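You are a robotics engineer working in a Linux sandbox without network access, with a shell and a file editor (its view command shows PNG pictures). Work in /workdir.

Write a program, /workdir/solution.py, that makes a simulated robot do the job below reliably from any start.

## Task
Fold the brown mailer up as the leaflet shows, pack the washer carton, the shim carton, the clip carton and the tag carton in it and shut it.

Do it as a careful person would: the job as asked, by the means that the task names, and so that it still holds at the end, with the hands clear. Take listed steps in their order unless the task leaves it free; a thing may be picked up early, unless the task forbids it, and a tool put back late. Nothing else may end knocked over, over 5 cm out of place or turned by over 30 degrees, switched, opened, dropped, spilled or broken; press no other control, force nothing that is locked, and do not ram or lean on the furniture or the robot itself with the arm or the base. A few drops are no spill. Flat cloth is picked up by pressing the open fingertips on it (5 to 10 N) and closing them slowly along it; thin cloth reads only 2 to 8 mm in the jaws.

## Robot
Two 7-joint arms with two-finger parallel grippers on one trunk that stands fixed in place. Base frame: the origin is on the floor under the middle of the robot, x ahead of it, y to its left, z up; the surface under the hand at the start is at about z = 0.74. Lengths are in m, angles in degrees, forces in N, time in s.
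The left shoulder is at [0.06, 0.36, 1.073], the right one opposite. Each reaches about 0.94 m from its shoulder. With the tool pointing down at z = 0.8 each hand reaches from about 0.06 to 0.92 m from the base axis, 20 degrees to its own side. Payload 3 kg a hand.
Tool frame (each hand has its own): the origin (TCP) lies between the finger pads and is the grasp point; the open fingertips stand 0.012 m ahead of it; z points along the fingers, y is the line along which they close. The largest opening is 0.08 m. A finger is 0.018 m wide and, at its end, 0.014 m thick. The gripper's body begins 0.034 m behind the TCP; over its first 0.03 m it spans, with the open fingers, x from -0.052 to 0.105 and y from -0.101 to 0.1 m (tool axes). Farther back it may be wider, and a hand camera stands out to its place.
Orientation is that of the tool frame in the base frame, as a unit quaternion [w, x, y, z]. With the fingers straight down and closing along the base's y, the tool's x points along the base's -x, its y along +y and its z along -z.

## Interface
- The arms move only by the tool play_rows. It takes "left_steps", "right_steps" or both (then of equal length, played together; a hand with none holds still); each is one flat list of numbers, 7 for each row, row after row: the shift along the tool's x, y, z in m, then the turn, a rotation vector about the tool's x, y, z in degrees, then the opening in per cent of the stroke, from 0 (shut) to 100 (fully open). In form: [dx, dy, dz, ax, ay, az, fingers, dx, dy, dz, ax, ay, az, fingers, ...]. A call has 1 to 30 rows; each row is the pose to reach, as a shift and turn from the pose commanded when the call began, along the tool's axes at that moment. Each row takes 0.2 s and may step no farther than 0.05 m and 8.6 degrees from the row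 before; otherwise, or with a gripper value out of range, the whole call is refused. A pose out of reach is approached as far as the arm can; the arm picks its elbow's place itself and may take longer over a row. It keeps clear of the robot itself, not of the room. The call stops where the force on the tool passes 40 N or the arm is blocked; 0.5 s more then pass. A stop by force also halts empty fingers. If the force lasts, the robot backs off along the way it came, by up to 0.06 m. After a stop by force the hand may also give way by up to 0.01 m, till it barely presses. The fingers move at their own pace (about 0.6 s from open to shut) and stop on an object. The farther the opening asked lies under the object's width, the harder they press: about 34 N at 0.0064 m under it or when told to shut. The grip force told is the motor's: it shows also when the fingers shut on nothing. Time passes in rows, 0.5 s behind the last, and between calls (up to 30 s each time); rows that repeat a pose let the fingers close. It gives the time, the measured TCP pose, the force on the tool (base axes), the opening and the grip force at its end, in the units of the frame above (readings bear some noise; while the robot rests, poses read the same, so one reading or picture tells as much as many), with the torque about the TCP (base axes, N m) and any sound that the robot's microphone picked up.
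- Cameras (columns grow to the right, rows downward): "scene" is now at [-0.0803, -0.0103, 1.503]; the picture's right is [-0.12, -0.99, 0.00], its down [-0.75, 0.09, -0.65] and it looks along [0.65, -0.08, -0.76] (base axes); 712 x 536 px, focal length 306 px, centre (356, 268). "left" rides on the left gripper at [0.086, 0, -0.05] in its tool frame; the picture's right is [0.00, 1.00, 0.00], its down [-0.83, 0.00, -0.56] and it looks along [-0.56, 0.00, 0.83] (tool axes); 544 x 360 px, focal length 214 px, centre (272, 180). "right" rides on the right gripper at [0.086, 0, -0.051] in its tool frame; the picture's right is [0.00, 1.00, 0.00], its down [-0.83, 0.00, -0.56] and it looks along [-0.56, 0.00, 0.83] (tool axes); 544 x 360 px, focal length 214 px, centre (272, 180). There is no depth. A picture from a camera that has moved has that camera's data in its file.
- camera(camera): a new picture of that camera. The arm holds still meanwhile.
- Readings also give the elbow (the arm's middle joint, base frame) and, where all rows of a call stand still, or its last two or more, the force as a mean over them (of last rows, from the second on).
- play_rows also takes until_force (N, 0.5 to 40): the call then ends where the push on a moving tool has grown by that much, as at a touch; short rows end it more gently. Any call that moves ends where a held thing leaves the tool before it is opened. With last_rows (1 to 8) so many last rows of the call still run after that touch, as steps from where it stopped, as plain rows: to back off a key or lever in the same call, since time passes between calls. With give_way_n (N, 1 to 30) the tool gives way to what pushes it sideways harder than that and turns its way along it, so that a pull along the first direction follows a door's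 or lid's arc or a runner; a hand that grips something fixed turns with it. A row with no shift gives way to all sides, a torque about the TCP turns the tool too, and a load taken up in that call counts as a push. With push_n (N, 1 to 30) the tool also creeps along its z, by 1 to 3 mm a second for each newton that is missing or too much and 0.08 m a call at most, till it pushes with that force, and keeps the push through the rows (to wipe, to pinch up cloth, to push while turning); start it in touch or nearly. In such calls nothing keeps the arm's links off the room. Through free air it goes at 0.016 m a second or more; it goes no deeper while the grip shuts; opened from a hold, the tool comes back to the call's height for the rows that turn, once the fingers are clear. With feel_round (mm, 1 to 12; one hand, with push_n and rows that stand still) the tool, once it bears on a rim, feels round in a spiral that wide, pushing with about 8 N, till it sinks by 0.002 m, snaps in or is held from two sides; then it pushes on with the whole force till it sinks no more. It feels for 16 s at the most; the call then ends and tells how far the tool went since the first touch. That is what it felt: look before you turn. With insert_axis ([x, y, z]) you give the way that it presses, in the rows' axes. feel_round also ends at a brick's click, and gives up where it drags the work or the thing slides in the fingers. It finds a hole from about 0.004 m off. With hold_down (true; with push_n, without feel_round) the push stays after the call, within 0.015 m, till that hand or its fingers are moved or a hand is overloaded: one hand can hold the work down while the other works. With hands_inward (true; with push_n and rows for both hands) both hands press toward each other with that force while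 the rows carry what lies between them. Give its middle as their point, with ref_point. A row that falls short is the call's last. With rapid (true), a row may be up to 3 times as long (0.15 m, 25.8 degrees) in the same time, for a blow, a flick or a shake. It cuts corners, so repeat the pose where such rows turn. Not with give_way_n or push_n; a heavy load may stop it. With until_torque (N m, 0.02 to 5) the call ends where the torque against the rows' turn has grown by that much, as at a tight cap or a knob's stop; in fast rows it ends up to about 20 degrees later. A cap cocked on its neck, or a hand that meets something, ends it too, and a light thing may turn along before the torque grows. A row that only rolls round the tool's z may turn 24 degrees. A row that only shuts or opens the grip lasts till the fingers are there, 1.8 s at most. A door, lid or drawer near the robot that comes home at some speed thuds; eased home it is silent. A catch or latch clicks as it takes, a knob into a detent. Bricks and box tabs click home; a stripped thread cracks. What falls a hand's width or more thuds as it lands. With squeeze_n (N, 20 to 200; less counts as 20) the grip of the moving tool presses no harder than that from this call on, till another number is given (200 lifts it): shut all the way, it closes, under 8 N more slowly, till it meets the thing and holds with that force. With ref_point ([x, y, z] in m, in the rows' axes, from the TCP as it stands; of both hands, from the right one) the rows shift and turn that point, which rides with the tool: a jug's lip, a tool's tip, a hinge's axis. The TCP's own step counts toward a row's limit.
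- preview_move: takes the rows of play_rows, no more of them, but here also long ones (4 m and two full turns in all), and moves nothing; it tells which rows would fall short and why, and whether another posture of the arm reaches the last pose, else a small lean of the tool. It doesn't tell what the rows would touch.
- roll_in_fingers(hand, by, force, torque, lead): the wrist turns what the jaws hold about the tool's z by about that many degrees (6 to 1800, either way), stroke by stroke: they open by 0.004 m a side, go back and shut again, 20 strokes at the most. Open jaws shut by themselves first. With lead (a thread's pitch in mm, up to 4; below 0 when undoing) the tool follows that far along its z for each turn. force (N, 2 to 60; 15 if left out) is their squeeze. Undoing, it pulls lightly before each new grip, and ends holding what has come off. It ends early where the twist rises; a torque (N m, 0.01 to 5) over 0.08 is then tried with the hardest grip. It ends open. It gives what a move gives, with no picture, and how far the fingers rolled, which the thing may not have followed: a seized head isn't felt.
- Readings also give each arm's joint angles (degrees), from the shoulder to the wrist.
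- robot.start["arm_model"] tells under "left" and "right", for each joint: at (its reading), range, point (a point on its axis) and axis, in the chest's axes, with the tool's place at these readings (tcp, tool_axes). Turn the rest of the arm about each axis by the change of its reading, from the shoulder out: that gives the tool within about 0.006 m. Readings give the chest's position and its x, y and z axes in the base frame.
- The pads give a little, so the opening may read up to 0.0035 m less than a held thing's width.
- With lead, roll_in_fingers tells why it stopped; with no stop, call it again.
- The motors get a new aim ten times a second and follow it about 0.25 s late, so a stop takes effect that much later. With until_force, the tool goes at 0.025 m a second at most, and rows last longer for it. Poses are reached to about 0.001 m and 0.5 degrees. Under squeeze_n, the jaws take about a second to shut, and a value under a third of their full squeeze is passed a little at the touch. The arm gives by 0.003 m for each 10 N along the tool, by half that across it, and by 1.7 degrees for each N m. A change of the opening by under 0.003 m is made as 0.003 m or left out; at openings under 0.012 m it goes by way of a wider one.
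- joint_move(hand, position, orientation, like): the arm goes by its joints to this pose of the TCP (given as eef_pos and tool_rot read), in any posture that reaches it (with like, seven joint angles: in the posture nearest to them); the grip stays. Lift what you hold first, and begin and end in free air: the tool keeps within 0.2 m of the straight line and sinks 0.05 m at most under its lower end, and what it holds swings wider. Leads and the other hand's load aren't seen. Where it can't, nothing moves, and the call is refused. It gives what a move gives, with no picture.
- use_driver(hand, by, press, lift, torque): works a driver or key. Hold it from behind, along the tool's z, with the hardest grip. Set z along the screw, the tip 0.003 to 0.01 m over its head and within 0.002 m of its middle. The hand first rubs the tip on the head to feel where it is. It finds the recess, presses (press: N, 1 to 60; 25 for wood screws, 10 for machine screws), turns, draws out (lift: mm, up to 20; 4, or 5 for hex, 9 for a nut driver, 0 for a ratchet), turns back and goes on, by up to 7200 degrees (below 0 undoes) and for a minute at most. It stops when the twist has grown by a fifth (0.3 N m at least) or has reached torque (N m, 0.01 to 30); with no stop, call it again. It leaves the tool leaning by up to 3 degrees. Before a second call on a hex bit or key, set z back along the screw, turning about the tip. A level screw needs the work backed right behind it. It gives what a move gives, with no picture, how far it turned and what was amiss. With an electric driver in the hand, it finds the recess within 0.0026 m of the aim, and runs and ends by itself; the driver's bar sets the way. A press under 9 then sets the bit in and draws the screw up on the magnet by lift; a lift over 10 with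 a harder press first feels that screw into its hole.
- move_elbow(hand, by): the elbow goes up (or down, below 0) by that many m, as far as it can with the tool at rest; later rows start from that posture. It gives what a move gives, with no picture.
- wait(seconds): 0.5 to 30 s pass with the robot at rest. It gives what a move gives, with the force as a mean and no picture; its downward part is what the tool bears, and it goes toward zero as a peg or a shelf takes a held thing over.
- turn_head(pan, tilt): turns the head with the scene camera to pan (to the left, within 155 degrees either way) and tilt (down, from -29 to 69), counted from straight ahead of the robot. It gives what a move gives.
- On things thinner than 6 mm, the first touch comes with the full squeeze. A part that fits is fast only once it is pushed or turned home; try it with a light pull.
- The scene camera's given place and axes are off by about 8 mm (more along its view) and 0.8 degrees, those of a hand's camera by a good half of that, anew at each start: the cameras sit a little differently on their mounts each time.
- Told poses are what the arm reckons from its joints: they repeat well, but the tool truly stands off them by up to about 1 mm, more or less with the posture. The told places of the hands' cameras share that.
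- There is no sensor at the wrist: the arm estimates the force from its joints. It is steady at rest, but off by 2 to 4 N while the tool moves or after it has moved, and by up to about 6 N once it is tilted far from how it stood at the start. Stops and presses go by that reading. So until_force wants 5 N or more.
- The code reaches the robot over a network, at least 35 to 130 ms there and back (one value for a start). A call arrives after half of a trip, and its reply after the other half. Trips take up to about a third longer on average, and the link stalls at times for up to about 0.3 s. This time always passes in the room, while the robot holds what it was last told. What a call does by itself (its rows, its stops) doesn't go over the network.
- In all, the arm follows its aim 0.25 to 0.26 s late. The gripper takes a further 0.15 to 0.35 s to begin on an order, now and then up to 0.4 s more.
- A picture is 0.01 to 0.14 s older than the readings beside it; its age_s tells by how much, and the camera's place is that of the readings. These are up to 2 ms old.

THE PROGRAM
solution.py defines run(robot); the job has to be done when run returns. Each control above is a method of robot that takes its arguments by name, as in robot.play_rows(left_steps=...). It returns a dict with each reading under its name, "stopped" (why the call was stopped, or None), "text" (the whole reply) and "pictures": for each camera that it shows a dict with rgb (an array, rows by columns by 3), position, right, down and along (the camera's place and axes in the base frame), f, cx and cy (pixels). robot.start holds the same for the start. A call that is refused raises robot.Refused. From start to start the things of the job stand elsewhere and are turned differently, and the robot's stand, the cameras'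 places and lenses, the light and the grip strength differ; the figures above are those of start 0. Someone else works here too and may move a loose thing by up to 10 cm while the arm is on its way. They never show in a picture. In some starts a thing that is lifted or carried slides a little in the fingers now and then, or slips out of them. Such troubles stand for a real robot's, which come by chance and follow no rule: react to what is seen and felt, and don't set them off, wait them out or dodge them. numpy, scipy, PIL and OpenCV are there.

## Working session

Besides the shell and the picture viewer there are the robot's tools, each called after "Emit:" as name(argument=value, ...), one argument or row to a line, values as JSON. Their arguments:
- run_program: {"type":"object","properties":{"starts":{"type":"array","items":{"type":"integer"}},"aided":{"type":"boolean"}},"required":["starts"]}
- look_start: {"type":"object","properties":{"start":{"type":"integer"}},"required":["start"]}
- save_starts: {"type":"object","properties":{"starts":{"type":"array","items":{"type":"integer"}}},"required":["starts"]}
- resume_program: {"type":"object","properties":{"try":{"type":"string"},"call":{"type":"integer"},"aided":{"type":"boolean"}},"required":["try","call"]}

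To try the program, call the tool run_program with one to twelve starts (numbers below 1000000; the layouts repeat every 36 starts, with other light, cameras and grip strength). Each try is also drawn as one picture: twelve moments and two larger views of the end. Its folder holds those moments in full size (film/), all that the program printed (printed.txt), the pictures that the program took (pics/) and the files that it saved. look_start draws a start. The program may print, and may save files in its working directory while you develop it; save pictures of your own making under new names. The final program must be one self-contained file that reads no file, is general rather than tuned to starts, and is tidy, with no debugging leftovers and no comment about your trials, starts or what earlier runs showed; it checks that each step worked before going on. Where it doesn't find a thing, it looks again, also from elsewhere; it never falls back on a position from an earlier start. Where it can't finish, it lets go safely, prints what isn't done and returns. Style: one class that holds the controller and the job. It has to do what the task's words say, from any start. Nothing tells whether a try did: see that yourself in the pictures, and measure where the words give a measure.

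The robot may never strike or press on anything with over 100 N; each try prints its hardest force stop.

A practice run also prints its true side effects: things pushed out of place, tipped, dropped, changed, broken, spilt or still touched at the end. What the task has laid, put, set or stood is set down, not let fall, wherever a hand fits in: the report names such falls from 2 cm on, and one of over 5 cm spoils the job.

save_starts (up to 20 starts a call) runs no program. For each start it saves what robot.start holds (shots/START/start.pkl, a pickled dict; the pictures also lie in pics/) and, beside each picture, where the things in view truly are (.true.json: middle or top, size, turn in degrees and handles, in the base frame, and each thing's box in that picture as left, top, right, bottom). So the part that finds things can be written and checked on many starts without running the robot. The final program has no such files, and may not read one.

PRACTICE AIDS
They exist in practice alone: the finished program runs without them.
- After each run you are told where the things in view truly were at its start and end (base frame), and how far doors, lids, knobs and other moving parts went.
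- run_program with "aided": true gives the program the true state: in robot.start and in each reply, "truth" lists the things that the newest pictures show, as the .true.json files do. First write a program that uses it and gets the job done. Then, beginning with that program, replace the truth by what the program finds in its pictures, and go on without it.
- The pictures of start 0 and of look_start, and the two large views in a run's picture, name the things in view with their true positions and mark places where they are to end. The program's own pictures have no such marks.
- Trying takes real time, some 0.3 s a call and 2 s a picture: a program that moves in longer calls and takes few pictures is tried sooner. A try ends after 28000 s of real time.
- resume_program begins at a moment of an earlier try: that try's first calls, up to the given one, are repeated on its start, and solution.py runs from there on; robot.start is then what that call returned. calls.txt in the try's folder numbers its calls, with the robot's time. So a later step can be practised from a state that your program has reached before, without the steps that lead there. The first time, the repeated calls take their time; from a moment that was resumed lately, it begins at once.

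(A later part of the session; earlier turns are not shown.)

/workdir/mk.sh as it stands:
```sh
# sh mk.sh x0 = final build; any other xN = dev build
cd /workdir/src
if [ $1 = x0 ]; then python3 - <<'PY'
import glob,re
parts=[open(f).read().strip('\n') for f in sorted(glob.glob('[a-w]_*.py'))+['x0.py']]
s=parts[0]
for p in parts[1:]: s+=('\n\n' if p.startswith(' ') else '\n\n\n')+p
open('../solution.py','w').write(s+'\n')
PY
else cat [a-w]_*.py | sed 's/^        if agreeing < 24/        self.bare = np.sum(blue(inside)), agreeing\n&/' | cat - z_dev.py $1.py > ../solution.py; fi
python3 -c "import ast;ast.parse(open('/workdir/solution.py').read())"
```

```bash
cd /workdir; cat sm.sh; cat sm.py | head -40; sh sm.sh 15 150 | grep -v "start186" | head -90 | cut -c1-170
sh mk.sh x2
```

```text
# sm.sh N [width]: anomalies of the last N runs
for D in $(ls -d /workdir/runs/* | tail -${1:-1}); do echo "== $(basename $D) $(tail -1 $D/calls.txt)"; python3 /workdir/sm.py $D ${2:-150}; done
import sys,re
L=open(sys.argv[1]+'/log.txt').read().split('\n'); W=int(sys.argv[2]); out=[]
mn=[int(m.group(1)) for l in L if (m:=re.search(r'locate [\d.]+ bare/agree \d+/(\d+)',l))]
for l in L:
    l=l.replace('; the commanded pose is now the measured one','').replace('the force on the tool ','').replace(' (the readings are from after the stop)','')
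    if m:=re.search(r'#(\d+) lock_side\[(.*?)\]->(\w+)',l): out.append(f"lock{m[2]} #{m[1]} {m[3]} "+' '.join(re.findall(r'[lr]wt=\d+',l)))
    elif m:=re.search(r"#(\d+) stow\['(\w+)'.*?( c\[.*?t\d+) \| (m\[.*?\])",l): out.append(f"{m[2][0]}#{m[1]}{m[3]}".replace(" ","").replace("t0",""))
    elif m:=re.search(r'#(\d+) shut_lid.*',l): out.append(f"shut #{m[1]} "+' '.join(re.findall(r' (l=-?\d+|tf=\d+|[lr]lw=\d+)',l)))
    elif re.search(r'Setback|SETBACK|CRASH|Error|FAIL|False #|Not done|packed and|recover\[|take_wing',l): out.append(l[:W])
    elif 'note' in l and 'click' not in l and not ('held thing' in l): out.append(l[:W])
    elif m:=re.search(r'spot \w+ ([\d.]+)',l):
        if float(m[1])<.8: out.append(l.strip())
    elif l.startswith('   read'):
        for n,a,b in re.findall(r'([a-z][a-z +-]*)=(-?\d+)/(-?\d+)',l[7:]):
            if abs(int(a)-int(b))>7 and 'side' not in n or (n=='lid' and int(b)>70): out.append(f'read {n} {a}/{b}')
print(' | '.join(out)); print('  least agree',min(mn) if mn else None)
== 103_start179 428 789.7 s joint_move
lock1 #162 True rwt=91 | lock-1 #218 True lwt=88 rwt=91 | w#247c[-33,18,12]2 | s#266c[-35,-25,12]-0 | c#285c[37,22,12]-0 | t#304c[37,-25,12]1 | read wing- 111/100 | shut 
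  least agree 50
== 103_start180 455 860.0 s joint_move
lock1 #148 True rwt=90 | lock-1 #208 True lwt=88 rwt=90 | w#238c[-36,20,12]1 | s#275c[-36,-22,12]-1 | c#294c[35,21,12]-0 | t#332c[35,-24,12]-0 | shut #435  | shut #442 ll
  least agree 51
== 103_start181 479 882.6 s joint_move
lock1 #174 True rwt=89 | lock-1 #230 True lwt=89 rwt=89 | w#260c[-35,21,12]2 | s#298c[-35,-23,12]1 | c#317c[36,18,12]-1 | t#355c[36,-23,12]-0 | shut #459  | shut #466 llw
  least agree 45
== 103_start182 493 920.1 s joint_move
lock1 #223 True rwt=90 | lock-1 #283 True lwt=88 rwt=90 | w#313c[-36,22,12]0 | s#332c[-36,-19,12]0 | c#351c[37,19,12]0 | t#370c[35,-20,12]0 | shut #473  | shut #480 llw=9
  least agree 49
== 103_start183 497 942.8 s joint_move
spot clip 0.18 traced [45.1 37.6] 5 | lock1 #166 True rwt=89 | lock-1 #226 True lwt=89 rwt=89 | w#255c[-37,22,12]-1 | s#274c[-35,-24,12]0 | c#293c[33,18,12]-1 | t#333c[25
  least agree 53
== 103_start184 549 1016.0 s joint_move
lock1 #189 True rwt=88 | lock-1 #245 True lwt=89 rwt=88 | w#266c[-189,193,9]89 | spot washer 0.02 traced [21.3 76.3] -2 | w#271c[-189,193,9]89 | w#311c[-259,205,9]-17 | w
  least agree 57
== 103_start185 524 969.0 s joint_move
spot tag 0.05 traced [-48.3 -31.3] 16 | lock1 #215 True rwt=89 | lock-1 #271 True lwt=88 rwt=89 | w#300c[-34,19,12]1 | s#319c[-35,-22,12]1 | c#339c[36,19,12]0 | t#377c[36
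  least agree 39
Setback: the front wall is not in the left hand ['front_wall', 'fork_front', 'check_pinch'] |    note #96 lift_clear: {'left hand OOR': "row 3 (row 3: the arm would meet 
  least agree 85
== 103_start187 438 838.4 s joint_move
lock1 #172 True rwt=88 | lock-1 #231 True lwt=88 rwt=88 | w#260c[-34,18,12]1 | s#279c[-34,-23,12]0 | c#298c[36,22,12]-1 | t#316c[35,-24,12]0 | shut #418  | shut #425 llw=
  least agree 36
== 103_start188 472 911.3 s joint_move
lock1 #196 True rwt=88 | lock-1 #261 True lwt=88 rwt=88 | w#291c[-37,19,12]0 | s#309c[-36,-23,12]0 |    note #321 carry: {'stopped in row 13 (right hand)': "changed by as
  least agree 49
== 103_start189 437 822.0 s joint_move
lock1 #171 True rwt=89 | lock-1 #227 True lwt=88 rwt=89 | w#256c[-36,18,12]-0 | s#275c[-35,-24,12]1 | c#295c[34,22,12]-0 |    note #305 carry: {'stopped in row 13 (right 
  least agree 48
== 103_start190 463 906.9 s joint_move
lock1 #193 True rwt=88 | lock-1 #253 True lwt=88 rwt=88 | w#283c[-34,20,12]1 | s#301c[-34,-21,12]1 | c#321c[37,22,12]-0 | t#339c[35,-26,12]-0 | shut #443  | shut #450 llw
  least agree 48

  least agree None

  least agree None
The mailer is packed and shut.
  least agree 62
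```

```bash
cd /workdir; for s in 179 180 181 182 183 184 185 187 188 189 190; do echo "== $s"; python3 sm.py runs/103_start$s 140 | head -1 | tr '|' '\n' | grep -v -E "^ ?lock-?1 #[0-9]+ True|^ [wsct]#[0-9]+c\[-?3[0-9],-?[12][0-9],12\]|spot .* traced" | cut -c1-150; done
```

```text
== 179
 read wing- 111/100 
 shut #408  
 shut #415 llw=100 l=91 rlw=97 tf=88 
 read lid 88/91 
 read lid 90/91 
 The mailer is packed and shut.
== 180
 shut #435  
 shut #442 llw=100 l=91 rlw=100 tf=89 
 read lid 86/91 
 read lid 90/91 
 The mailer is packed and shut.
== 181
 shut #459  
 shut #466 llw=100 l=91 tf=88 
 read lid 86/91 
 read lid 90/91 
 The mailer is packed and shut.
== 182
 shut #473  
 shut #480 llw=99 l=92 rlw=100 tf=88 
 read lid 86/92 
 read lid 90/92 
 The mailer is packed and shut.
== 183
 t#333c[256,255,9]-48 
 shut #477  
 shut #484 llw=102 l=91 rlw=100 tf=88 
 read lid 88/91 
 read lid 90/91 
 The mailer is packed and shut.
== 184
 w#266c[-189,193,9]89 
 w#271c[-189,193,9]89 
 w#311c[-259,205,9]-17 
 w#331c[-219,9,9]-0 
 shut #529  
 shut #536 llw=100 l=92 rlw=101 tf=88 
 read lid 86/92 
 read lid 90/92 
 The mailer is packed and shut.
== 185
 shut #504  
 shut #511 llw=99 l=91 rlw=99 tf=88 
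 read lid 86/91 
 read lid 90/91 
 The mailer is packed and shut.
== 187
 shut #418  
 shut #425 llw=101 l=92 rlw=100 tf=88 
 read lid 86/92 
 read lid 90/92 
 The mailer is packed and shut.
== 188
    note #321 carry: {'stopped in row 13 (right hand)': "changed by as much as was asked; the commanded pose now lies on the row's line, as f 
 shut #452  
 shut #459 llw=100 l=91 rlw=99 tf=89 
 read lid 86/91 
 read lid 89/91 
 The mailer is packed and shut.
== 189
    note #305 carry: {'stopped in row 13 (right hand)': "changed by as much as was asked; the commanded pose now lies on the row's line, as f 
 shut #417  
 shut #424 llw=100 l=91 rlw=98 tf=88 
 read lid 86/91 
 read lid 90/91 
 The mailer is packed and shut.
== 190
 shut #443  
 shut #450 llw=100 l=91 rlw=100 tf=89 
 read lid 86/91 
 read lid 90/91 
 The mailer is packed and shut.
```

Emit:
run_program(
  starts=[191,192,193,194,195,196,197,198,199,200,201,202],
  aided=true,
)

```text
start 191: the program ran to its end; ended at 861 s after 458 calls; force stops 0; side effects: none; picture: runs/107_start191/film.png
truly, at the start (base frame, m): brown mailer middle [0.465, 0.003, 0.741], turned -100.0 degrees; washer carton middle [0.451, 0.307, 0.749], turned -93.0 degrees; brown mailer inside top [0.469, 0.002, 0.743], turned -100.0 degrees; shim carton middle [0.577, 0.299, 0.749], turned 24.0 degrees; clip carton middle [0.627, -0.3, 0.749], turned -167.0 degrees; tag carton middle [0.417, -0.308, 0.749], turned -77.0 degrees; brown mailer left inner wall middle [0.5, 0.199, 0.741], turned to 0.0 degrees (shut 90.0, open 0.0); brown mailer left wall top middle [0.494, 0.165, 0.741], turned to 0.0 degrees (shut 90.0, open 0.0); brown mailer left outer wall middle [0.488, 0.131, 0.741], turned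 to -0.0 degrees (shut 90.0, open 0.0); brown mailer right back ear middle [0.532, -0.132, 0.741], turned to 0.0 degrees (shut 90.0, open 0.0); brown mailer left back ear middle [0.574, 0.107, 0.741], turned to 0.0 degrees (shut 90.0, open 0.0); brown mailer right lid wing middle [0.624, -0.137, 0.741], turned to 0.0 degrees (shut 90.0, open 0.0); brown mailer right inner wall middle [0.431, -0.193, 0.741], turned to 0.0 degrees (shut 90.0, open 0.0); brown mailer left front ear middle [0.398, 0.138, 0.741], turned to -0.0 degrees (shut 90.0, open 0.0); brown mailer right wall top middle [0.437, -0.159, 0.741], turned to 0.0 degrees (shut 90.0, open 0.0); brown mailer right outer wall middle [0.443, -0.125, 0.741], turned to -0.0 degrees (shut 90.0, open 0.0)
truly, at the end (base frame, m): knurled nut middle [0.488, -0.415, 0.749], turned -90.0 degrees; thick washer middle [0.488, -0.485, 0.744], turned -90.0 degrees; clamp strap middle [0.563, -0.45, 0.746], turned -90.0 degrees; brown mailer left wall top middle [0.447, 0.1, 0.805], turned to 87.6 degrees (shut 90.0, open 0.0); brown mailer right wall top middle [0.452, -0.09, 0.805], turned to 88.7 degrees (shut 90.0, open 0.0); tee bolt middle [0.648, -0.485, 0.776], turned -90.0 degrees; heel block middle [0.648, -0.42, 0.75], turned -90.0 degrees; die holder middle [0.443, -0.66, 0.749], turned -90.0 degrees; brown mailer left outer wall middle [0.447, 0.104, 0.773], turned to 89.6 degrees (shut 90.0, open 0.0); brown mailer left inner wall middle [0.447, 0.096, 0.774], turned to 91.7 degrees (shut 90.0, open 0.0); brown mailer left lid wing middle [0.448, 0.088, 0.78], turned to 100.1 degrees (shut 90.0, open 0.0); brown mailer right outer wall middle [0.452, -0.093, 0.773], turned to 89.6 degrees (shut 90.0,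 open 0.0); brown mailer right inner wall middle [0.452, -0.086, 0.774], turned to 90.6 degrees (shut 90.0, open 0.0); brown mailer right lid wing middle [0.453, -0.078, 0.78], turned to 99.5 degrees (shut 90.0, open 0.0); slotted bolster middle [0.589, -0.66, 0.76], turned -90.0 degrees
truly, parts that move: brown mailer left inner wall turns from 90 (shut) to 0 (open) degrees: 0 at the start, -0.1 to 119.6 on the way, 91.7 at the end; brown mailer left wall top turns from 90 (shut) to 0 (open) degrees: 0 at the start, -0.1 to 99.1 on the way, 87.6 at the end; brown mailer left outer wall turns from 90 (shut) to 0 (open) degrees: -0 at the start, -0.4 to 90.4 on the way, 89.6 at the end; brown mailer right back ear turns from 90 (shut) to 0 (open) degrees: 0 at the start, -64.8 to 154.9 on the way, 89.5 at the end; brown mailer left back ear turns from 90 (shut) to 0 (open) degrees: 0 at the start, -36 to 151 on the way, 89.5 at the end; brown mailer right lid wing turns from 90 (shut) to 0 (open) degrees: 0 at the start, -8.1 to 168.4 on the way, 99.5 at the end; brown mailer right inner wall turns from 90 (shut) to 0 (open) degrees: 0 at the start, 0 to 114.7 on the way, 90.6 at the end; brown mailer left front ear turns from 90 (shut) to 0 (open) degrees: -0 at the start, -0 to 153.9 on the way, 89.5 at the end

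start 192: the program ran to its end; ended at 895 s after 458 calls; force stops 0; side effects: none; picture: runs/107_start192/film.png
truly, at the start (base frame, m): brown mailer middle [0.6, 0.133, 0.741], turned -138.0 degrees; washer carton middle [0.493, 0.353, 0.749], turned -142.0 degrees; brown mailer inside top [0.603, 0.13, 0.743], turned -138.0 degrees; shim carton middle [0.636, 0.397, 0.749], turned -179.0 degrees; clip carton middle [0.782, -0.192, 0.749], turned -172.0 degrees; tag carton middle [0.65, -0.228, 0.749], turned 39.0 degrees; brown mailer front wall middle [0.54, 0.2, 0.741], turned to 0.0 degrees (shut 90.0, open 0.0); brown mailer right front ear middle [0.45, 0.118, 0.741], turned to -0.0 degrees (shut 90.0, open 0.0); brown mailer left front ear middle [0.631, 0.281, 0.741], turned to -0.0 degrees (shut 90.0, open 0.0); knurled nut middle [0.538, -0.315, 0.749], turned -90.0 degrees; brown mailer right back ear middle [0.57, -0.014, 0.741], turned to 0.0 degrees (shut 90.0, open 0.0); brown mailer right lid wing middle [0.639, -0.074, 0.741], turned to 0.0 degrees (shut 90.0, open 0.0); brown mailer right inner wall middle [0.452, 0.0, 0.741], turned to 0.0 degrees (shut 90.0, open 0.0); brown mailer right wall top middle [0.478, 0.023, 0.741], turned to 0.0 degrees (shut 90.0, open 0.0); brown mailer right outer wall middle [0.504, 0.046, 0.741], turned to -0.0 degrees (shut 90.0, open 0.0); clamp strap middle [0.613, -0.35, 0.746], turned -90.0 degrees
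truly, at the end (base frame, m): brown mailer left wall top middle [0.49, 0.186, 0.805], turned to 87.5 degrees (shut 90.0, open 0.0); thick washer middle [0.538, -0.385, 0.744], turned -90.0 degrees; knurled nut middle [0.538, -0.315, 0.749], turned -90.0 degrees; die holder middle [0.493, -0.56, 0.749], turned -90.0 degrees; brown mailer left outer wall middle [0.49, 0.189, 0.773], turned to 89.6 degrees (shut 90.0, open 0.0); brown mailer left inner wall middle [0.49, 0.182, 0.774], turned to 91.9 degrees (shut 90.0, open 0.0); brown mailer left lid wing middle [0.491, 0.174, 0.779], turned to 98.1 degrees (shut 90.0, open 0.0); clamp strap middle [0.613, -0.35, 0.746], turned -90.0 degrees; brown mailer lid middle [0.493, 0.09, 0.803], turned to 91.3 degrees (shut 90.0, open 0.0); brown mailer front wall middle [0.433, 0.089, 0.773], turned to 89.7 degrees (shut 90.0, open 0.0); slotted bolster middle [0.639, -0.56, 0.76], turned -90.0 degrees; tee bolt middle [0.698, -0.385, 0.776], turned -90.0 degrees; heel block middle [0.698, -0.32, 0.75], turned -90.0 degrees; brown mailer back wall middle [0.55, 0.091, 0.773], turned to 90.7 degrees (shut 90.0, open 0.0)
truly, parts that move: brown mailer front wall turns from 90 (shut) to 0 (open) degrees: 0 at the start, 0 to 124.8 on the way, 89.7 at the end; brown mailer right front ear turns from 90 (shut) to 0 (open) degrees: -0 at the start, -0 to 153.8 on the way, 89.5 at the end; brown mailer left front ear turns from 90 (shut) to 0 (open) degrees: -0 at the start, -0 to 152.9 on the way, 89.5 at the end; brown mailer right back ear turns from 90 (shut) to 0 (open) degrees: 0 at the start, -66.3 to 153.8 on the way, 89.5 at the end; brown mailer right lid wing turns from 90 (shut) to 0 (open) degrees: 0 at the start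, -10.8 to 168.3 on the way, 99.6 at the end; brown mailer right inner wall turns from 90 (shut) to 0 (open) degrees: 0 at the start, 0 to 117.2 on the way, 91.8 at the end; brown mailer right wall top turns from 90 (shut) to 0 (open) degrees: 0 at the start, 0 to 99 on the way, 87.6 at the end; brown mailer right outer wall turns from 90 (shut) to 0 (open) degrees: -0 at the start, -0 to 90.4 on the way, 89.6 at the end

start 193: the program ran to its end; ended at 908 s after 477 calls; force stops 1, the hardest at 40 N; side effects: none; picture: runs/107_start193/film.png
truly, at the start (base frame, m): brown mailer middle [0.533, -0.037, 0.741], turned -78.0 degrees; washer carton middle [0.523, 0.298, 0.749], turned -55.0 degrees; brown mailer inside top [0.537, -0.036, 0.743], turned -78.0 degrees; shim carton middle [0.706, 0.22, 0.749], turned -35.0 degrees; clip carton middle [0.406, -0.254, 0.749], turned 30.0 degrees; tag carton middle [0.653, -0.326, 0.749], turned 48.0 degrees; brown mailer right wall top middle [0.567, -0.198, 0.741], turned to 0.0 degrees (shut 90.0, open 0.0); brown mailer right outer wall middle [0.56, -0.164, 0.741], turned to -0.0 degrees (shut 90.0, open 0.0); brown mailer right inner wall middle [0.574, -0.232, 0.741], turned to 0.0 degrees (shut 90.0, open 0.0); brown mailer right front ear middle [0.471, -0.174, 0.741], turned to -0.0 degrees (shut 90.0, open 0.0); brown mailer right back ear middle [0.645, -0.138, 0.741], turned to 0.0 degrees (shut 90.0, open 0.0); brown mailer left inner wall middle [0.493, 0.158, 0.741], turned to 0.0 degrees (shut 90.0, open 0.0); brown mailer left wall top middle [0.5, 0.125, 0.741], turned to 0.0 degrees (shut 90.0, open 0.0); brown mailer left outer wall middle [0.507, 0.09, 0.741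], turned to -0.0 degrees (shut 90.0, open 0.0); brown mailer front wall middle [0.445, -0.055, 0.741], turned to 0.0 degrees (shut 90.0, open 0.0); brown mailer left back ear middle [0.596, 0.1, 0.741], turned to 0.0 degrees (shut 90.0, open 0.0)
truly, at the end (base frame, m): knurled nut middle [0.488, -0.415, 0.749], turned -90.0 degrees; thick washer middle [0.488, -0.485, 0.744], turned -90.0 degrees; clamp strap middle [0.563, -0.45, 0.746], turned -90.0 degrees; brown mailer right wall top middle [0.441, -0.112, 0.805], turned to 87.4 degrees (shut 90.0, open 0.0); tee bolt middle [0.648, -0.485, 0.776], turned -90.0 degrees; brown mailer right outer wall middle [0.441, -0.115, 0.773], turned to 89.6 degrees (shut 90.0, open 0.0); die holder middle [0.443, -0.66, 0.749], turned -90.0 degrees; heel block middle [0.648, -0.42, 0.75], turned -90.0 degrees; brown mailer right inner wall middle [0.441, -0.108, 0.774], turned to 91.9 degrees (shut 90.0, open 0.0); brown mailer left wall top middle [0.44, 0.079, 0.805], turned to 87.8 degrees (shut 90.0, open 0.0); brown mailer right lid wing middle [0.442, -0.1, 0.779], turned to 99.2 degrees (shut 90.0, open 0.0); brown mailer left outer wall middle [0.44, 0.082, 0.773], turned to 89.6 degrees (shut 90.0, open 0.0); brown mailer left lid wing middle [0.441, 0.067, 0.78], turned to 99.7 degrees (shut 90.0, open 0.0); slotted bolster middle [0.589, -0.66, 0.76], turned -90.0 degrees
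truly, parts that move: brown mailer right wall top turns from 90 (shut) to 0 (open) degrees: 0 at the start, 0 to 99.3 on the way, 87.4 at the end; brown mailer right outer wall turns from 90 (shut) to 0 (open) degrees: -0 at the start, -0 to 90.4 on the way, 89.6 at the end; brown mailer right inner wall turns from 90 (shut) to 0 (open) degrees: 0 at the start, 0 to 119.7 on the way, 91.9 at the end; brown mailer right front ear turns from 90 (shut) to 0 (open) degrees: -0 at the start, -0 to 153.5 on the way, 89.5 at the end; brown mailer right back ear turns from 90 (shut) to 0 (open) degrees: 0 at the start, -69.9 to 154 on the way, 89.5 at the end; brown mailer left inner wall turns from 90 (shut) to 0 (open) degrees: 0 at the start, -0.1 to 119.6 on the way, 91.5 at the end; brown mailer left wall top turns from 90 (shut) to 0 (open) degrees: 0 at the start, -0.1 to 99.2 on the way, 87.8 at the end; brown mailer left outer wall turns from 90 (shut) to 0 (open) degrees: -0 at the start, -0 to 90.4 on the way, 89.6 at the end

start 194: the program ran to its end; ended at 894 s after 480 calls; force stops 0; side effects: none; picture: runs/107_start194/film.png
truly, at the start (base frame, m): brown mailer middle [0.547, -0.052, 0.741], turned -100.0 degrees; washer carton middle [0.509, 0.28, 0.749], turned 44.0 degrees; brown mailer inside top [0.551, -0.052, 0.743], turned -100.0 degrees; shim carton middle [0.696, 0.218, 0.749], turned 118.0 degrees; clip carton middle [0.552, -0.331, 0.749], turned 167.0 degrees; tag carton middle [0.441, -0.325, 0.749], turned -82.0 degrees; brown mailer right inner wall middle [0.513, -0.248, 0.741], turned to 0.0 degrees (shut 90.0, open 0.0); brown mailer right wall top middle [0.519, -0.214, 0.741], turned to 0.0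 degrees (shut 90.0, open 0.0); brown mailer right back ear middle [0.614, -0.186, 0.741], turned to 0.0 degrees (shut 90.0, open 0.0); knurled nut middle [0.538, -0.415, 0.749], turned -90.0 degrees; brown mailer right outer wall middle [0.525, -0.18, 0.741], turned to -0.0 degrees (shut 90.0, open 0.0); clamp strap middle [0.613, -0.45, 0.746], turned -90.0 degrees; heel block middle [0.698, -0.42, 0.75], turned -90.0 degrees; brown mailer right lid wing middle [0.706, -0.191, 0.741], turned to 0.0 degrees (shut 90.0, open 0.0); tee bolt middle [0.698, -0.485, 0.776], turned -90.0 degrees; thick washer middle [0.538, -0.485, 0.744], turned -90.0 degrees
truly, at the end (base frame, m): knurled nut middle [0.538, -0.415, 0.749], turned -90.0 degrees; thick washer middle [0.538, -0.485, 0.744], turned -90.0 degrees; clamp strap middle [0.613, -0.45, 0.746], turned -90.0 degrees; brown mailer left wall top middle [0.501, 0.1, 0.805], turned to 86.3 degrees (shut 90.0, open 0.0); die holder middle [0.493, -0.66, 0.749], turned -90.0 degrees; brown mailer right wall top middle [0.505, -0.09, 0.805], turned to 87.4 degrees (shut 90.0, open 0.0); brown mailer left outer wall middle [0.501, 0.104, 0.773], turned to 89.6 degrees (shut 90.0, open 0.0); brown mailer left inner wall middle [0.501, 0.097, 0.774], turned to 93.1 degrees (shut 90.0, open 0.0); brown mailer left lid wing middle [0.502, 0.088, 0.78], turned to 100.2 degrees (shut 90.0, open 0.0); brown mailer right outer wall middle [0.505, -0.093, 0.773], turned to 89.6 degrees (shut 90.0, open 0.0); brown mailer right inner wall middle [0.505, -0.086, 0.774], turned to 91.9 degrees (shut 90.0, open 0.0); tee bolt middle [0.698, -0.485, 0.776], turned -90.0 degrees; heel block middle [0.698, -0.42, 0.75], turned -90.0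 degrees; brown mailer right lid wing middle [0.506, -0.078, 0.78], turned to 99.5 degrees (shut 90.0, open 0.0)
truly, parts that move: brown mailer right inner wall turns from 90 (shut) to 0 (open) degrees: 0 at the start, 0 to 117.9 on the way, 91.9 at the end; brown mailer right wall top turns from 90 (shut) to 0 (open) degrees: 0 at the start, 0 to 99 on the way, 87.4 at the end; brown mailer right back ear turns from 90 (shut) to 0 (open) degrees: 0 at the start, -66.9 to 155.8 on the way, 89.5 at the end; brown mailer right outer wall turns from 90 (shut) to 0 (open) degrees: -0 at the start, -0 to 90.4 on the way, 89.6 at the end; brown mailer right lid wing turns from 90 (shut) to 0 (open) degrees: 0 at the start, -9.7 to 168.4 on the way, 99.5 at the end; brown mailer right front ear turns from 90 (shut) to 0 (open) degrees: -0 at the start, -0 to 152.6 on the way, 89.5 at the end; brown mailer front wall turns from 90 (shut) to 0 (open) degrees: 0 at the start, 0 to 125 on the way, 89.7 at the end; brown mailer left outer wall turns from 90 (shut) to 0 (open) degrees: -0 at the start, -0.4 to 90.4 on the way, 89.6 at the end

start 195: the program ran to its end; ended at 1020 s after 536 calls; force stops 1, the hardest at 40 N; side effects: none; picture: runs/107_start195/film.png
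truly, at the start (base frame, m): brown mailer middle [0.469, -0.012, 0.741], turned -88.0 degrees; washer carton middle [0.535, 0.314, 0.749], turned -96.0 degrees; brown mailer inside top [0.473, -0.012, 0.743], turned -88.0 degrees; shim carton middle [0.631, 0.207, 0.749], turned 78.0 degrees; clip carton middle [0.517, -0.325, 0.749], turned 48.0 degrees; tag carton middle [0.422, -0.324, 0.749], turned -59.0 degrees; heel block middle [0.648, -0.42, 0.75], turned -90.0 degrees; clamp strap middle [0.563, -0.45, 0.746], turned -90.0 degrees; tee bolt middle [0.648, -0.485, 0.776], turned -90.0 degrees; knurled nut middle [0.488, -0.415, 0.749], turned -90.0 degrees; brown mailer right inner wall middle [0.476, -0.211, 0.741], turned to 0.0 degrees (shut 90.0, open 0.0); brown mailer right back ear middle [0.562, -0.13, 0.741], turned to 0.0 degrees (shut 90.0, open 0.0); brown mailer right wall top middle [0.475, -0.177, 0.741], turned to 0.0 degrees (shut 90.0, open 0.0); brown mailer right lid wing middle [0.653, -0.115, 0.741], turned to 0.0 degrees (shut 90.0, open 0.0); thick washer middle [0.488, -0.485, 0.744], turned -90.0 degrees; brown mailer right outer wall middle [0.474, -0.142, 0.741], turned to -0.0 degrees (shut 90.0, open 0.0)
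truly, at the end (base frame, m): knurled nut middle [0.488, -0.415, 0.749], turned -90.0 degrees; thick washer middle [0.488, -0.485, 0.744], turned -90.0 degrees; clamp strap middle [0.563, -0.45, 0.746], turned -90.0 degrees; brown mailer right wall top middle [0.44, -0.12, 0.805], turned to 87.6 degrees (shut 90.0, open 0.0); brown mailer right outer wall middle [0.44, -0.123, 0.773], turned to 89.6 degrees (shut 90.0, open 0.0); brown mailer right inner wall middle [0.44, -0.116, 0.774], turned to 91.8 degrees (shut 90.0, open 0.0); tee bolt middle [0.648, -0.485, 0.776], turned -90.0 degrees; heel block middle [0.648, -0.42, 0.75], turned -90.0 degrees; brown mailer right lid wing middle [0.44, -0.108, 0.78], turned to 99.7 degrees (shut 90.0, open 0.0); die holder middle [0.443, -0.66, 0.749], turned -90.0 degrees; brown mailer left wall top middle [0.44, 0.071, 0.805], turned to 85.9 degrees (shut 90.0, open 0.0); brown mailer left outer wall middle [0.44, 0.074, 0.773], turned to 89.6 degrees (shut 90.0, open 0.0); brown mailer left inner wall middle [0.44, 0.067, 0.774], turned to 93.4 degrees (shut 90.0, open 0.0); brown mailer left lid wing middle [0.441, 0.058, 0.78], turned to 100.3 degrees (shut 90.0, open 0.0); slotted bolster middle [0.589, -0.66, 0.76], turned -90.0 degrees
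truly, parts that move: brown mailer right inner wall turns from 90 (shut) to 0 (open) degrees: 0 at the start, 0 to 119.3 on the way, 91.8 at the end; brown mailer right back ear turns from 90 (shut) to 0 (open) degrees: 0 at the start, -69.8 to 154.2 on the way, 89.5 at the end; brown mailer right wall top turns from 90 (shut) to 0 (open) degrees: 0 at the start, 0 to 99.2 on the way, 87.6 at the end; brown mailer right lid wing turns from 90 (shut) to 0 (open) degrees: 0 at the start, -9.7 to 168.8 on the way, 99.7 at the end; brown mailer right outer wall turns from 90 (shut) to 0 (open) degrees: -0 at the start, -1.5 to 90.4 on the way, 89.6 at the end; brown mailer left inner wall turns from 90 (shut) to 0 (open) degrees: 0 at the start, 0 to 119.1 on the way, 93.4 at the end; brown mailer left wall top turns from 90 (shut) to 0 (open) degrees: 0 at the start, 0 to 99.3 on the way, 85.9 at the end; brown mailer left outer wall turns from 90 (shut) to 0 (open) degrees: -0 at the start, -0.1 to 90.4 on the way, 89.6 at the end

start 196: the program ran to its end; ended at 874 s after 450 calls; force stops 0; side effects: none; picture: runs/107_start196/film.png
truly, at the start (base frame, m): brown mailer middle [0.655, -0.077, 0.741], turned -151.0 degrees; washer carton middle [0.874, 0.176, 0.749], turned 67.0 degrees; brown mailer inside top [0.657, -0.081, 0.743], turned -151.0 degrees; shim carton middle [0.648, 0.186, 0.749], turned -143.0 degrees; clip carton middle [0.51, -0.335, 0.749], turned 11.0 degrees; tag carton middle [0.656, -0.395, 0.749], turned -57.0 degrees; brown mailer right lid wing middle [0.647, -0.288, 0.741], turned to 0.0 degrees (shut 90.0, open 0.0); brown mailer right back ear middle [0.593, -0.214, 0.741], turned to 0.0 degrees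 (shut 90.0, open 0.0); knurled nut middle [0.588, -0.465, 0.749], turned -90.0 degrees; brown mailer left front ear middle [0.717, 0.06, 0.741], turned to -0.0 degrees (shut 90.0, open 0.0); brown mailer lid middle [0.743, -0.234, 0.741], turned to -0.0 degrees (shut 90.0, open 0.0); clamp strap middle [0.663, -0.5, 0.746], turned -90.0 degrees; brown mailer right wall top middle [0.512, -0.158, 0.741], turned to -0.0 degrees (shut 90.0, open 0.0); brown mailer tuck flap middle [0.785, -0.308, 0.741], turned to -0.0 degrees (shut 90.0, open 0.0); brown mailer right inner wall middle [0.482, -0.175, 0.741], turned to 0.0 degrees (shut 90.0, open 0.0); brown mailer right outer wall middle [0.542, -0.141, 0.741], turned to -0.0 degrees (shut 90.0, open 0.0)
truly, at the end (base frame, m): knurled nut middle [0.588, -0.465, 0.749], turned -90.0 degrees; brown mailer right wall top middle [0.541, -0.144, 0.805], turned to 87.8 degrees (shut 90.0, open 0.0); thick washer middle [0.588, -0.535, 0.744], turned -90.0 degrees; brown mailer right outer wall middle [0.541, -0.147, 0.773], turned to 89.6 degrees (shut 90.0, open 0.0); brown mailer right inner wall middle [0.541, -0.14, 0.774], turned to 91.5 degrees (shut 90.0, open 0.0); brown mailer right lid wing middle [0.542, -0.131, 0.779], turned to 101.3 degrees (shut 90.0, open 0.0); clamp strap middle [0.663, -0.5, 0.746], turned -90.0 degrees
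truly, parts that move: brown mailer right lid wing turns from 90 (shut) to 0 (open) degrees: 0 at the start, -11.3 to 171.1 on the way, 101.3 at the end; brown mailer right back ear turns from 90 (shut) to 0 (open) degrees: 0 at the start, -66.3 to 156.1 on the way, 89.5 at the end; brown mailer left front ear turns from 90 (shut) to 0 (open) degrees: -0 at the start, -0 to 152.7 on the way, 89.5 at the end; brown mailer lid turns from 90 (shut) to 0 (open) degrees: -0 at the start, -73.8 to 91.4 on the way, 91.4 at the end; brown mailer right wall top turns from 90 (shut) to 0 (open) degrees: -0 at the start, -0 to 99 on the way, 87.8 at the end; brown mailer tuck flap turns from 90 (shut) to 0 (open) degrees: -0 at the start, -0 to 113 on the way, 88.2 at the end; brown mailer right inner wall turns from 90 (shut) to 0 (open) degrees: 0 at the start, 0 to 114 on the way, 91.5 at the end; brown mailer right outer wall turns from 90 (shut) to 0 (open) degrees: -0 at the start, -0 to 90.4 on the way, 89.6 at the end

start 197: the program ran to its end; ended at 924 s after 509 calls; force stops 0; side effects: none; picture: runs/107_start197/film.png
truly, at the start (base frame, m): brown mailer middle [0.555, -0.046, 0.741], turned -110.0 degrees; washer carton middle [0.809, 0.234, 0.749], turned 55.0 degrees; brown mailer inside top [0.559, -0.047, 0.743], turned -110.0 degrees; shim carton middle [0.684, 0.191, 0.749], turned -43.0 degrees; clip carton middle [0.456, -0.331, 0.749], turned 47.0 degrees; tag carton middle [0.706, -0.304, 0.749], turned 150.0 degrees; brown mailer left front ear middle [0.512, 0.098, 0.741], turned to -0.0 degrees (shut 90.0, open 0.0); brown mailer left wall top middle [0.611, 0.109, 0.741], turned to 0.0 degrees (shut 90.0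, open 0.0); brown mailer left outer wall middle [0.599, 0.077, 0.741], turned to -0.0 degrees (shut 90.0, open 0.0); brown mailer left inner wall middle [0.623, 0.142, 0.741], turned to 0.0 degrees (shut 90.0, open 0.0); brown mailer front wall middle [0.47, -0.015, 0.741], turned to 0.0 degrees (shut 90.0, open 0.0); brown mailer right inner wall middle [0.488, -0.233, 0.741], turned to 0.0 degrees (shut 90.0, open 0.0); knurled nut middle [0.538, -0.415, 0.749], turned -90.0 degrees; brown mailer right wall top middle [0.499, -0.201, 0.741], turned to 0.0 degrees (shut 90.0, open 0.0); brown mailer right back ear middle [0.598, -0.19, 0.741], turned to 0.0 degrees (shut 90.0, open 0.0); brown mailer right outer wall middle [0.511, -0.168, 0.741], turned to -0.0 degrees (shut 90.0, open 0.0)
truly, at the end (base frame, m): knurled nut middle [0.538, -0.415, 0.749], turned -90.0 degrees; thick washer middle [0.538, -0.485, 0.744], turned -90.0 degrees; clamp strap middle [0.613, -0.45, 0.746], turned -90.0 degrees; brown mailer left wall top middle [0.496, 0.097, 0.805], turned to 86.3 degrees (shut 90.0, open 0.0); brown mailer right wall top middle [0.501, -0.094, 0.805], turned to 87.8 degrees (shut 90.0, open 0.0); die holder middle [0.493, -0.66, 0.749], turned -90.0 degrees; brown mailer left outer wall middle [0.496, 0.1, 0.773], turned to 89.6 degrees (shut 90.0, open 0.0); brown mailer right outer wall middle [0.501, -0.097, 0.773], turned to 89.6 degrees (shut 90.0, open 0.0); brown mailer left inner wall middle [0.496, 0.093, 0.774], turned to 93.0 degrees (shut 90.0, open 0.0); brown mailer left lid wing middle [0.498, 0.085, 0.779], turned to 99.2 degrees (shut 90.0, open 0.0); brown mailer right inner wall middle [0.501, -0.09, 0.774], turned to 91.6 degrees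 (shut 90.0, open 0.0); brown mailer right lid wing middle [0.501, -0.082, 0.779], turned to 99.0 degrees (shut 90.0, open 0.0); tee bolt middle [0.698, -0.485, 0.776], turned -90.0 degrees; heel block middle [0.698, -0.42, 0.75], turned -90.0 degrees
truly, parts that move: brown mailer left front ear turns from 90 (shut) to 0 (open) degrees: -0 at the start, -0 to 151.2 on the way, 89.5 at the end; brown mailer left wall top turns from 90 (shut) to 0 (open) degrees: 0 at the start, 0 to 99 on the way, 86.3 at the end; brown mailer left outer wall turns from 90 (shut) to 0 (open) degrees: -0 at the start, -0.4 to 90.4 on the way, 89.6 at the end; brown mailer left inner wall turns from 90 (shut) to 0 (open) degrees: 0 at the start, 0 to 110.9 on the way, 93 at the end; brown mailer front wall turns from 90 (shut) to 0 (open) degrees: 0 at the start, 0 to 123.9 on the way, 89.8 at the end; brown mailer right inner wall turns from 90 (shut) to 0 (open) degrees: 0 at the start, 0 to 113.9 on the way, 91.6 at the end; brown mailer right wall top turns from 90 (shut) to 0 (open) degrees: 0 at the start, 0 to 99.1 on the way, 87.8 at the end; brown mailer right back ear turns from 90 (shut) to 0 (open) degrees: 0 at the start, -63.6 to 155.8 on the way, 89.5 at the end

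start 198: the program ran to its end; ended at 848 s after 452 calls; force stops 0; side effects: none; picture: runs/107_start198/film.png
truly, at the start (base frame, m): brown mailer middle [0.508, -0.02, 0.741], turned -128.0 degrees; washer carton middle [0.421, 0.275, 0.749], turned -171.0 degrees; brown mailer inside top [0.511, -0.022, 0.743], turned -128.0 degrees; shim carton middle [0.672, 0.256, 0.749], turned -83.0 degrees; clip carton middle [0.662, -0.336, 0.749], turned -166.0 degrees; tag carton middle [0.509, -0.289, 0.749], turned -56.0 degrees; brown mailer left front ear middle [0.511, 0.131, 0.741], turned to -0.0 degrees (shut 90.0, open 0.0); brown mailer left wall top middle [0.608, 0.111, 0.741], turned to 0.0 degrees (shut 90.0, open 0.0); brown mailer left inner wall middle [0.629, 0.138, 0.741], turned to 0.0 degrees (shut 90.0, open 0.0); brown mailer left outer wall middle [0.587, 0.083, 0.741], turned to -0.0 degrees (shut 90.0, open 0.0); brown mailer front wall middle [0.436, 0.035, 0.741], turned to 0.0 degrees (shut 90.0, open 0.0); brown mailer right lid wing middle [0.583, -0.217, 0.741], turned to 0.0 degrees (shut 90.0, open 0.0); brown mailer right back ear middle [0.505, -0.17, 0.741], turned to 0.0 degrees (shut 90.0, open 0.0); brown mailer right inner wall middle [0.386, -0.177, 0.741], turned to 0.0 degrees (shut 90.0, open 0.0); brown mailer right wall top middle [0.407, -0.15, 0.741], turned to 0.0 degrees (shut 90.0, open 0.0); brown mailer right outer wall middle [0.429, -0.123, 0.741], turned to -0.0 degrees (shut 90.0, open 0.0)
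truly, at the end (base frame, m): knurled nut middle [0.488, -0.465, 0.749], turned -90.0 degrees; thick washer middle [0.488, -0.535, 0.744], turned -90.0 degrees; brown mailer right wall top middle [0.451, -0.137, 0.805], turned to 87.7 degrees (shut 90.0, open 0.0); clamp strap middle [0.563, -0.5, 0.746], turned -90.0 degrees; brown mailer right outer wall middle [0.451, -0.14, 0.773], turned to 89.6 degrees (shut 90.0, open 0.0); brown mailer right inner wall middle [0.451, -0.133, 0.774], turned to 91.7 degrees (shut 90.0, open 0.0); brown mailer right lid wing middle [0.452, -0.125, 0.78], turned to 99.4 degrees (shut 90.0, open 0.0); heel block middle [0.648, -0.47, 0.75], turned -90.0 degrees; tee bolt middle [0.648, -0.535, 0.776], turned -90.0 degrees; brown mailer left wall top middle [0.45, 0.053, 0.805], turned to 86.0 degrees (shut 90.0, open 0.0); die holder middle [0.443, -0.71, 0.749], turned -90.0 degrees; brown mailer lid middle [0.451, -0.042, 0.803], turned to 91.5 degrees (shut 90.0, open 0.0); brown mailer left outer wall middle [0.45, 0.057, 0.773], turned to 89.6 degrees (shut 90.0, open 0.0)
truly, parts that move: brown mailer left front ear turns from 90 (shut) to 0 (open) degrees: -0 at the start, -0 to 154.2 on the way, 89.5 at the end; brown mailer left wall top turns from 90 (shut) to 0 (open) degrees: 0 at the start, 0 to 99.2 on the way, 86 at the end; brown mailer left inner wall turns from 90 (shut) to 0 (open) degrees: 0 at the start, 0 to 119.6 on the way, 93.4 at the end; brown mailer left outer wall turns from 90 (shut) to 0 (open) degrees: -0 at the start, -0.7 to 90.4 on the way, 89.6 at the end; brown mailer front wall turns from 90 (shut) to 0 (open) degrees: 0 at the start, 0 to 124.6 on the way, 89.9 at the end; brown mailer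 right lid wing turns from 90 (shut) to 0 (open) degrees: 0 at the start, -9.8 to 168.1 on the way, 99.4 at the end; brown mailer right back ear turns from 90 (shut) to 0 (open) degrees: 0 at the start, -65.8 to 153.2 on the way, 89.5 at the end; brown mailer right inner wall turns from 90 (shut) to 0 (open) degrees: 0 at the start, -0.1 to 119.4 on the way, 91.7 at the end

start 199: the program ran to its end; ended at 897 s after 456 calls; force stops 0; side effects: none; picture: runs/107_start199/film.png
truly, at the start (base frame, m): brown mailer middle [0.512, -0.021, 0.741], turned -74.0 degrees; washer carton middle [0.397, 0.273, 0.749], turned 117.0 degrees; brown mailer inside top [0.516, -0.02, 0.743], turned -74.0 degrees; shim carton middle [0.501, 0.356, 0.749], turned -126.0 degrees; clip carton middle [0.638, -0.276, 0.749], turned -126.0 degrees; tag carton middle [0.749, -0.17, 0.749], turned 164.0 degrees; brown mailer right wall top middle [0.558, -0.179, 0.741], turned to 0.0 degrees (shut 90.0, open 0.0); brown mailer right inner wall middle [0.568, -0.212, 0.741], turned to 0.0 degrees (shut 90.0, open 0.0); brown mailer right outer wall middle [0.548, -0.146, 0.741], turned to -0.0 degrees (shut 90.0, open 0.0); brown mailer right front ear middle [0.46, -0.162, 0.741], turned to -0.0 degrees (shut 90.0, open 0.0); brown mailer left lid wing middle [0.654, 0.136, 0.741], turned to 0.0 degrees (shut 90.0, open 0.0); brown mailer left back ear middle [0.563, 0.121, 0.741], turned to 0.0 degrees (shut 90.0, open 0.0); brown mailer right back ear middle [0.631, -0.112, 0.741], turned to 0.0 degrees (shut 90.0, open 0.0); brown mailer left inner wall middle [0.456, 0.17, 0.741], turned to 0.0 degrees (shut 90.0, open 0.0); knurled nut middle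 [0.488, -0.365, 0.749], turned -90.0 degrees; brown mailer left wall top middle [0.466, 0.137, 0.741], turned to 0.0 degrees (shut 90.0, open 0.0)
truly, at the end (base frame, m): knurled nut middle [0.488, -0.365, 0.749], turned -90.0 degrees; thick washer middle [0.488, -0.435, 0.744], turned -90.0 degrees; clamp strap middle [0.563, -0.4, 0.746], turned -90.0 degrees; die holder middle [0.443, -0.61, 0.749], turned -90.0 degrees; brown mailer left wall top middle [0.445, 0.121, 0.805], turned to 87.6 degrees (shut 90.0, open 0.0); tee bolt middle [0.648, -0.435, 0.776], turned -90.0 degrees; brown mailer left outer wall middle [0.445, 0.124, 0.773], turned to 89.6 degrees (shut 90.0, open 0.0); brown mailer left inner wall middle [0.445, 0.117, 0.774], turned to 91.8 degrees (shut 90.0, open 0.0); heel block middle [0.648, -0.37, 0.75], turned -90.0 degrees; brown mailer left lid wing middle [0.446, 0.109, 0.78], turned to 100.6 degrees (shut 90.0, open 0.0); brown mailer right wall top middle [0.442, -0.069, 0.805], turned to 88.7 degrees (shut 90.0, open 0.0); slotted bolster middle [0.589, -0.61, 0.76], turned -90.0 degrees; brown mailer right outer wall middle [0.442, -0.073, 0.773], turned to 89.6 degrees (shut 90.0, open 0.0); brown mailer right inner wall middle [0.442, -0.066, 0.774], turned to 90.7 degrees (shut 90.0, open 0.0); brown mailer right lid wing middle [0.443, -0.058, 0.78], turned to 98.8 degrees (shut 90.0, open 0.0)
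truly, parts that move: brown mailer right wall top turns from 90 (shut) to 0 (open) degrees: 0 at the start, 0 to 99.2 on the way, 88.7 at the end; brown mailer right inner wall turns from 90 (shut) to 0 (open) degrees: 0 at the start, 0 to 111 on the way, 90.7 at the end; brown mailer right outer wall turns from 90 (shut) to 0 (open) degrees: -0 at the start, -0 to 90.4 on the way, 89.6 at the end; brown mailer right front ear turns from 90 (shut) to 0 (open) degrees: -0 at the start, -0 to 151.9 on the way, 89.5 at the end; brown mailer left lid wing turns from 90 (shut) to 0 (open) degrees: 0 at the start, 0 to 170.4 on the way, 100.6 at the end; brown mailer left back ear turns from 90 (shut) to 0 (open) degrees: 0 at the start, -35.6 to 155.4 on the way, 89.5 at the end; brown mailer right back ear turns from 90 (shut) to 0 (open) degrees: 0 at the start, -64.9 to 149.7 on the way, 89.5 at the end; brown mailer left inner wall turns from 90 (shut) to 0 (open) degrees: 0 at the start, 0 to 110.7 on the way, 91.8 at the end

start 200: the program ran to its end; ended at 893 s after 472 calls; force stops 0; side effects: none; picture: runs/107_start200/film.png
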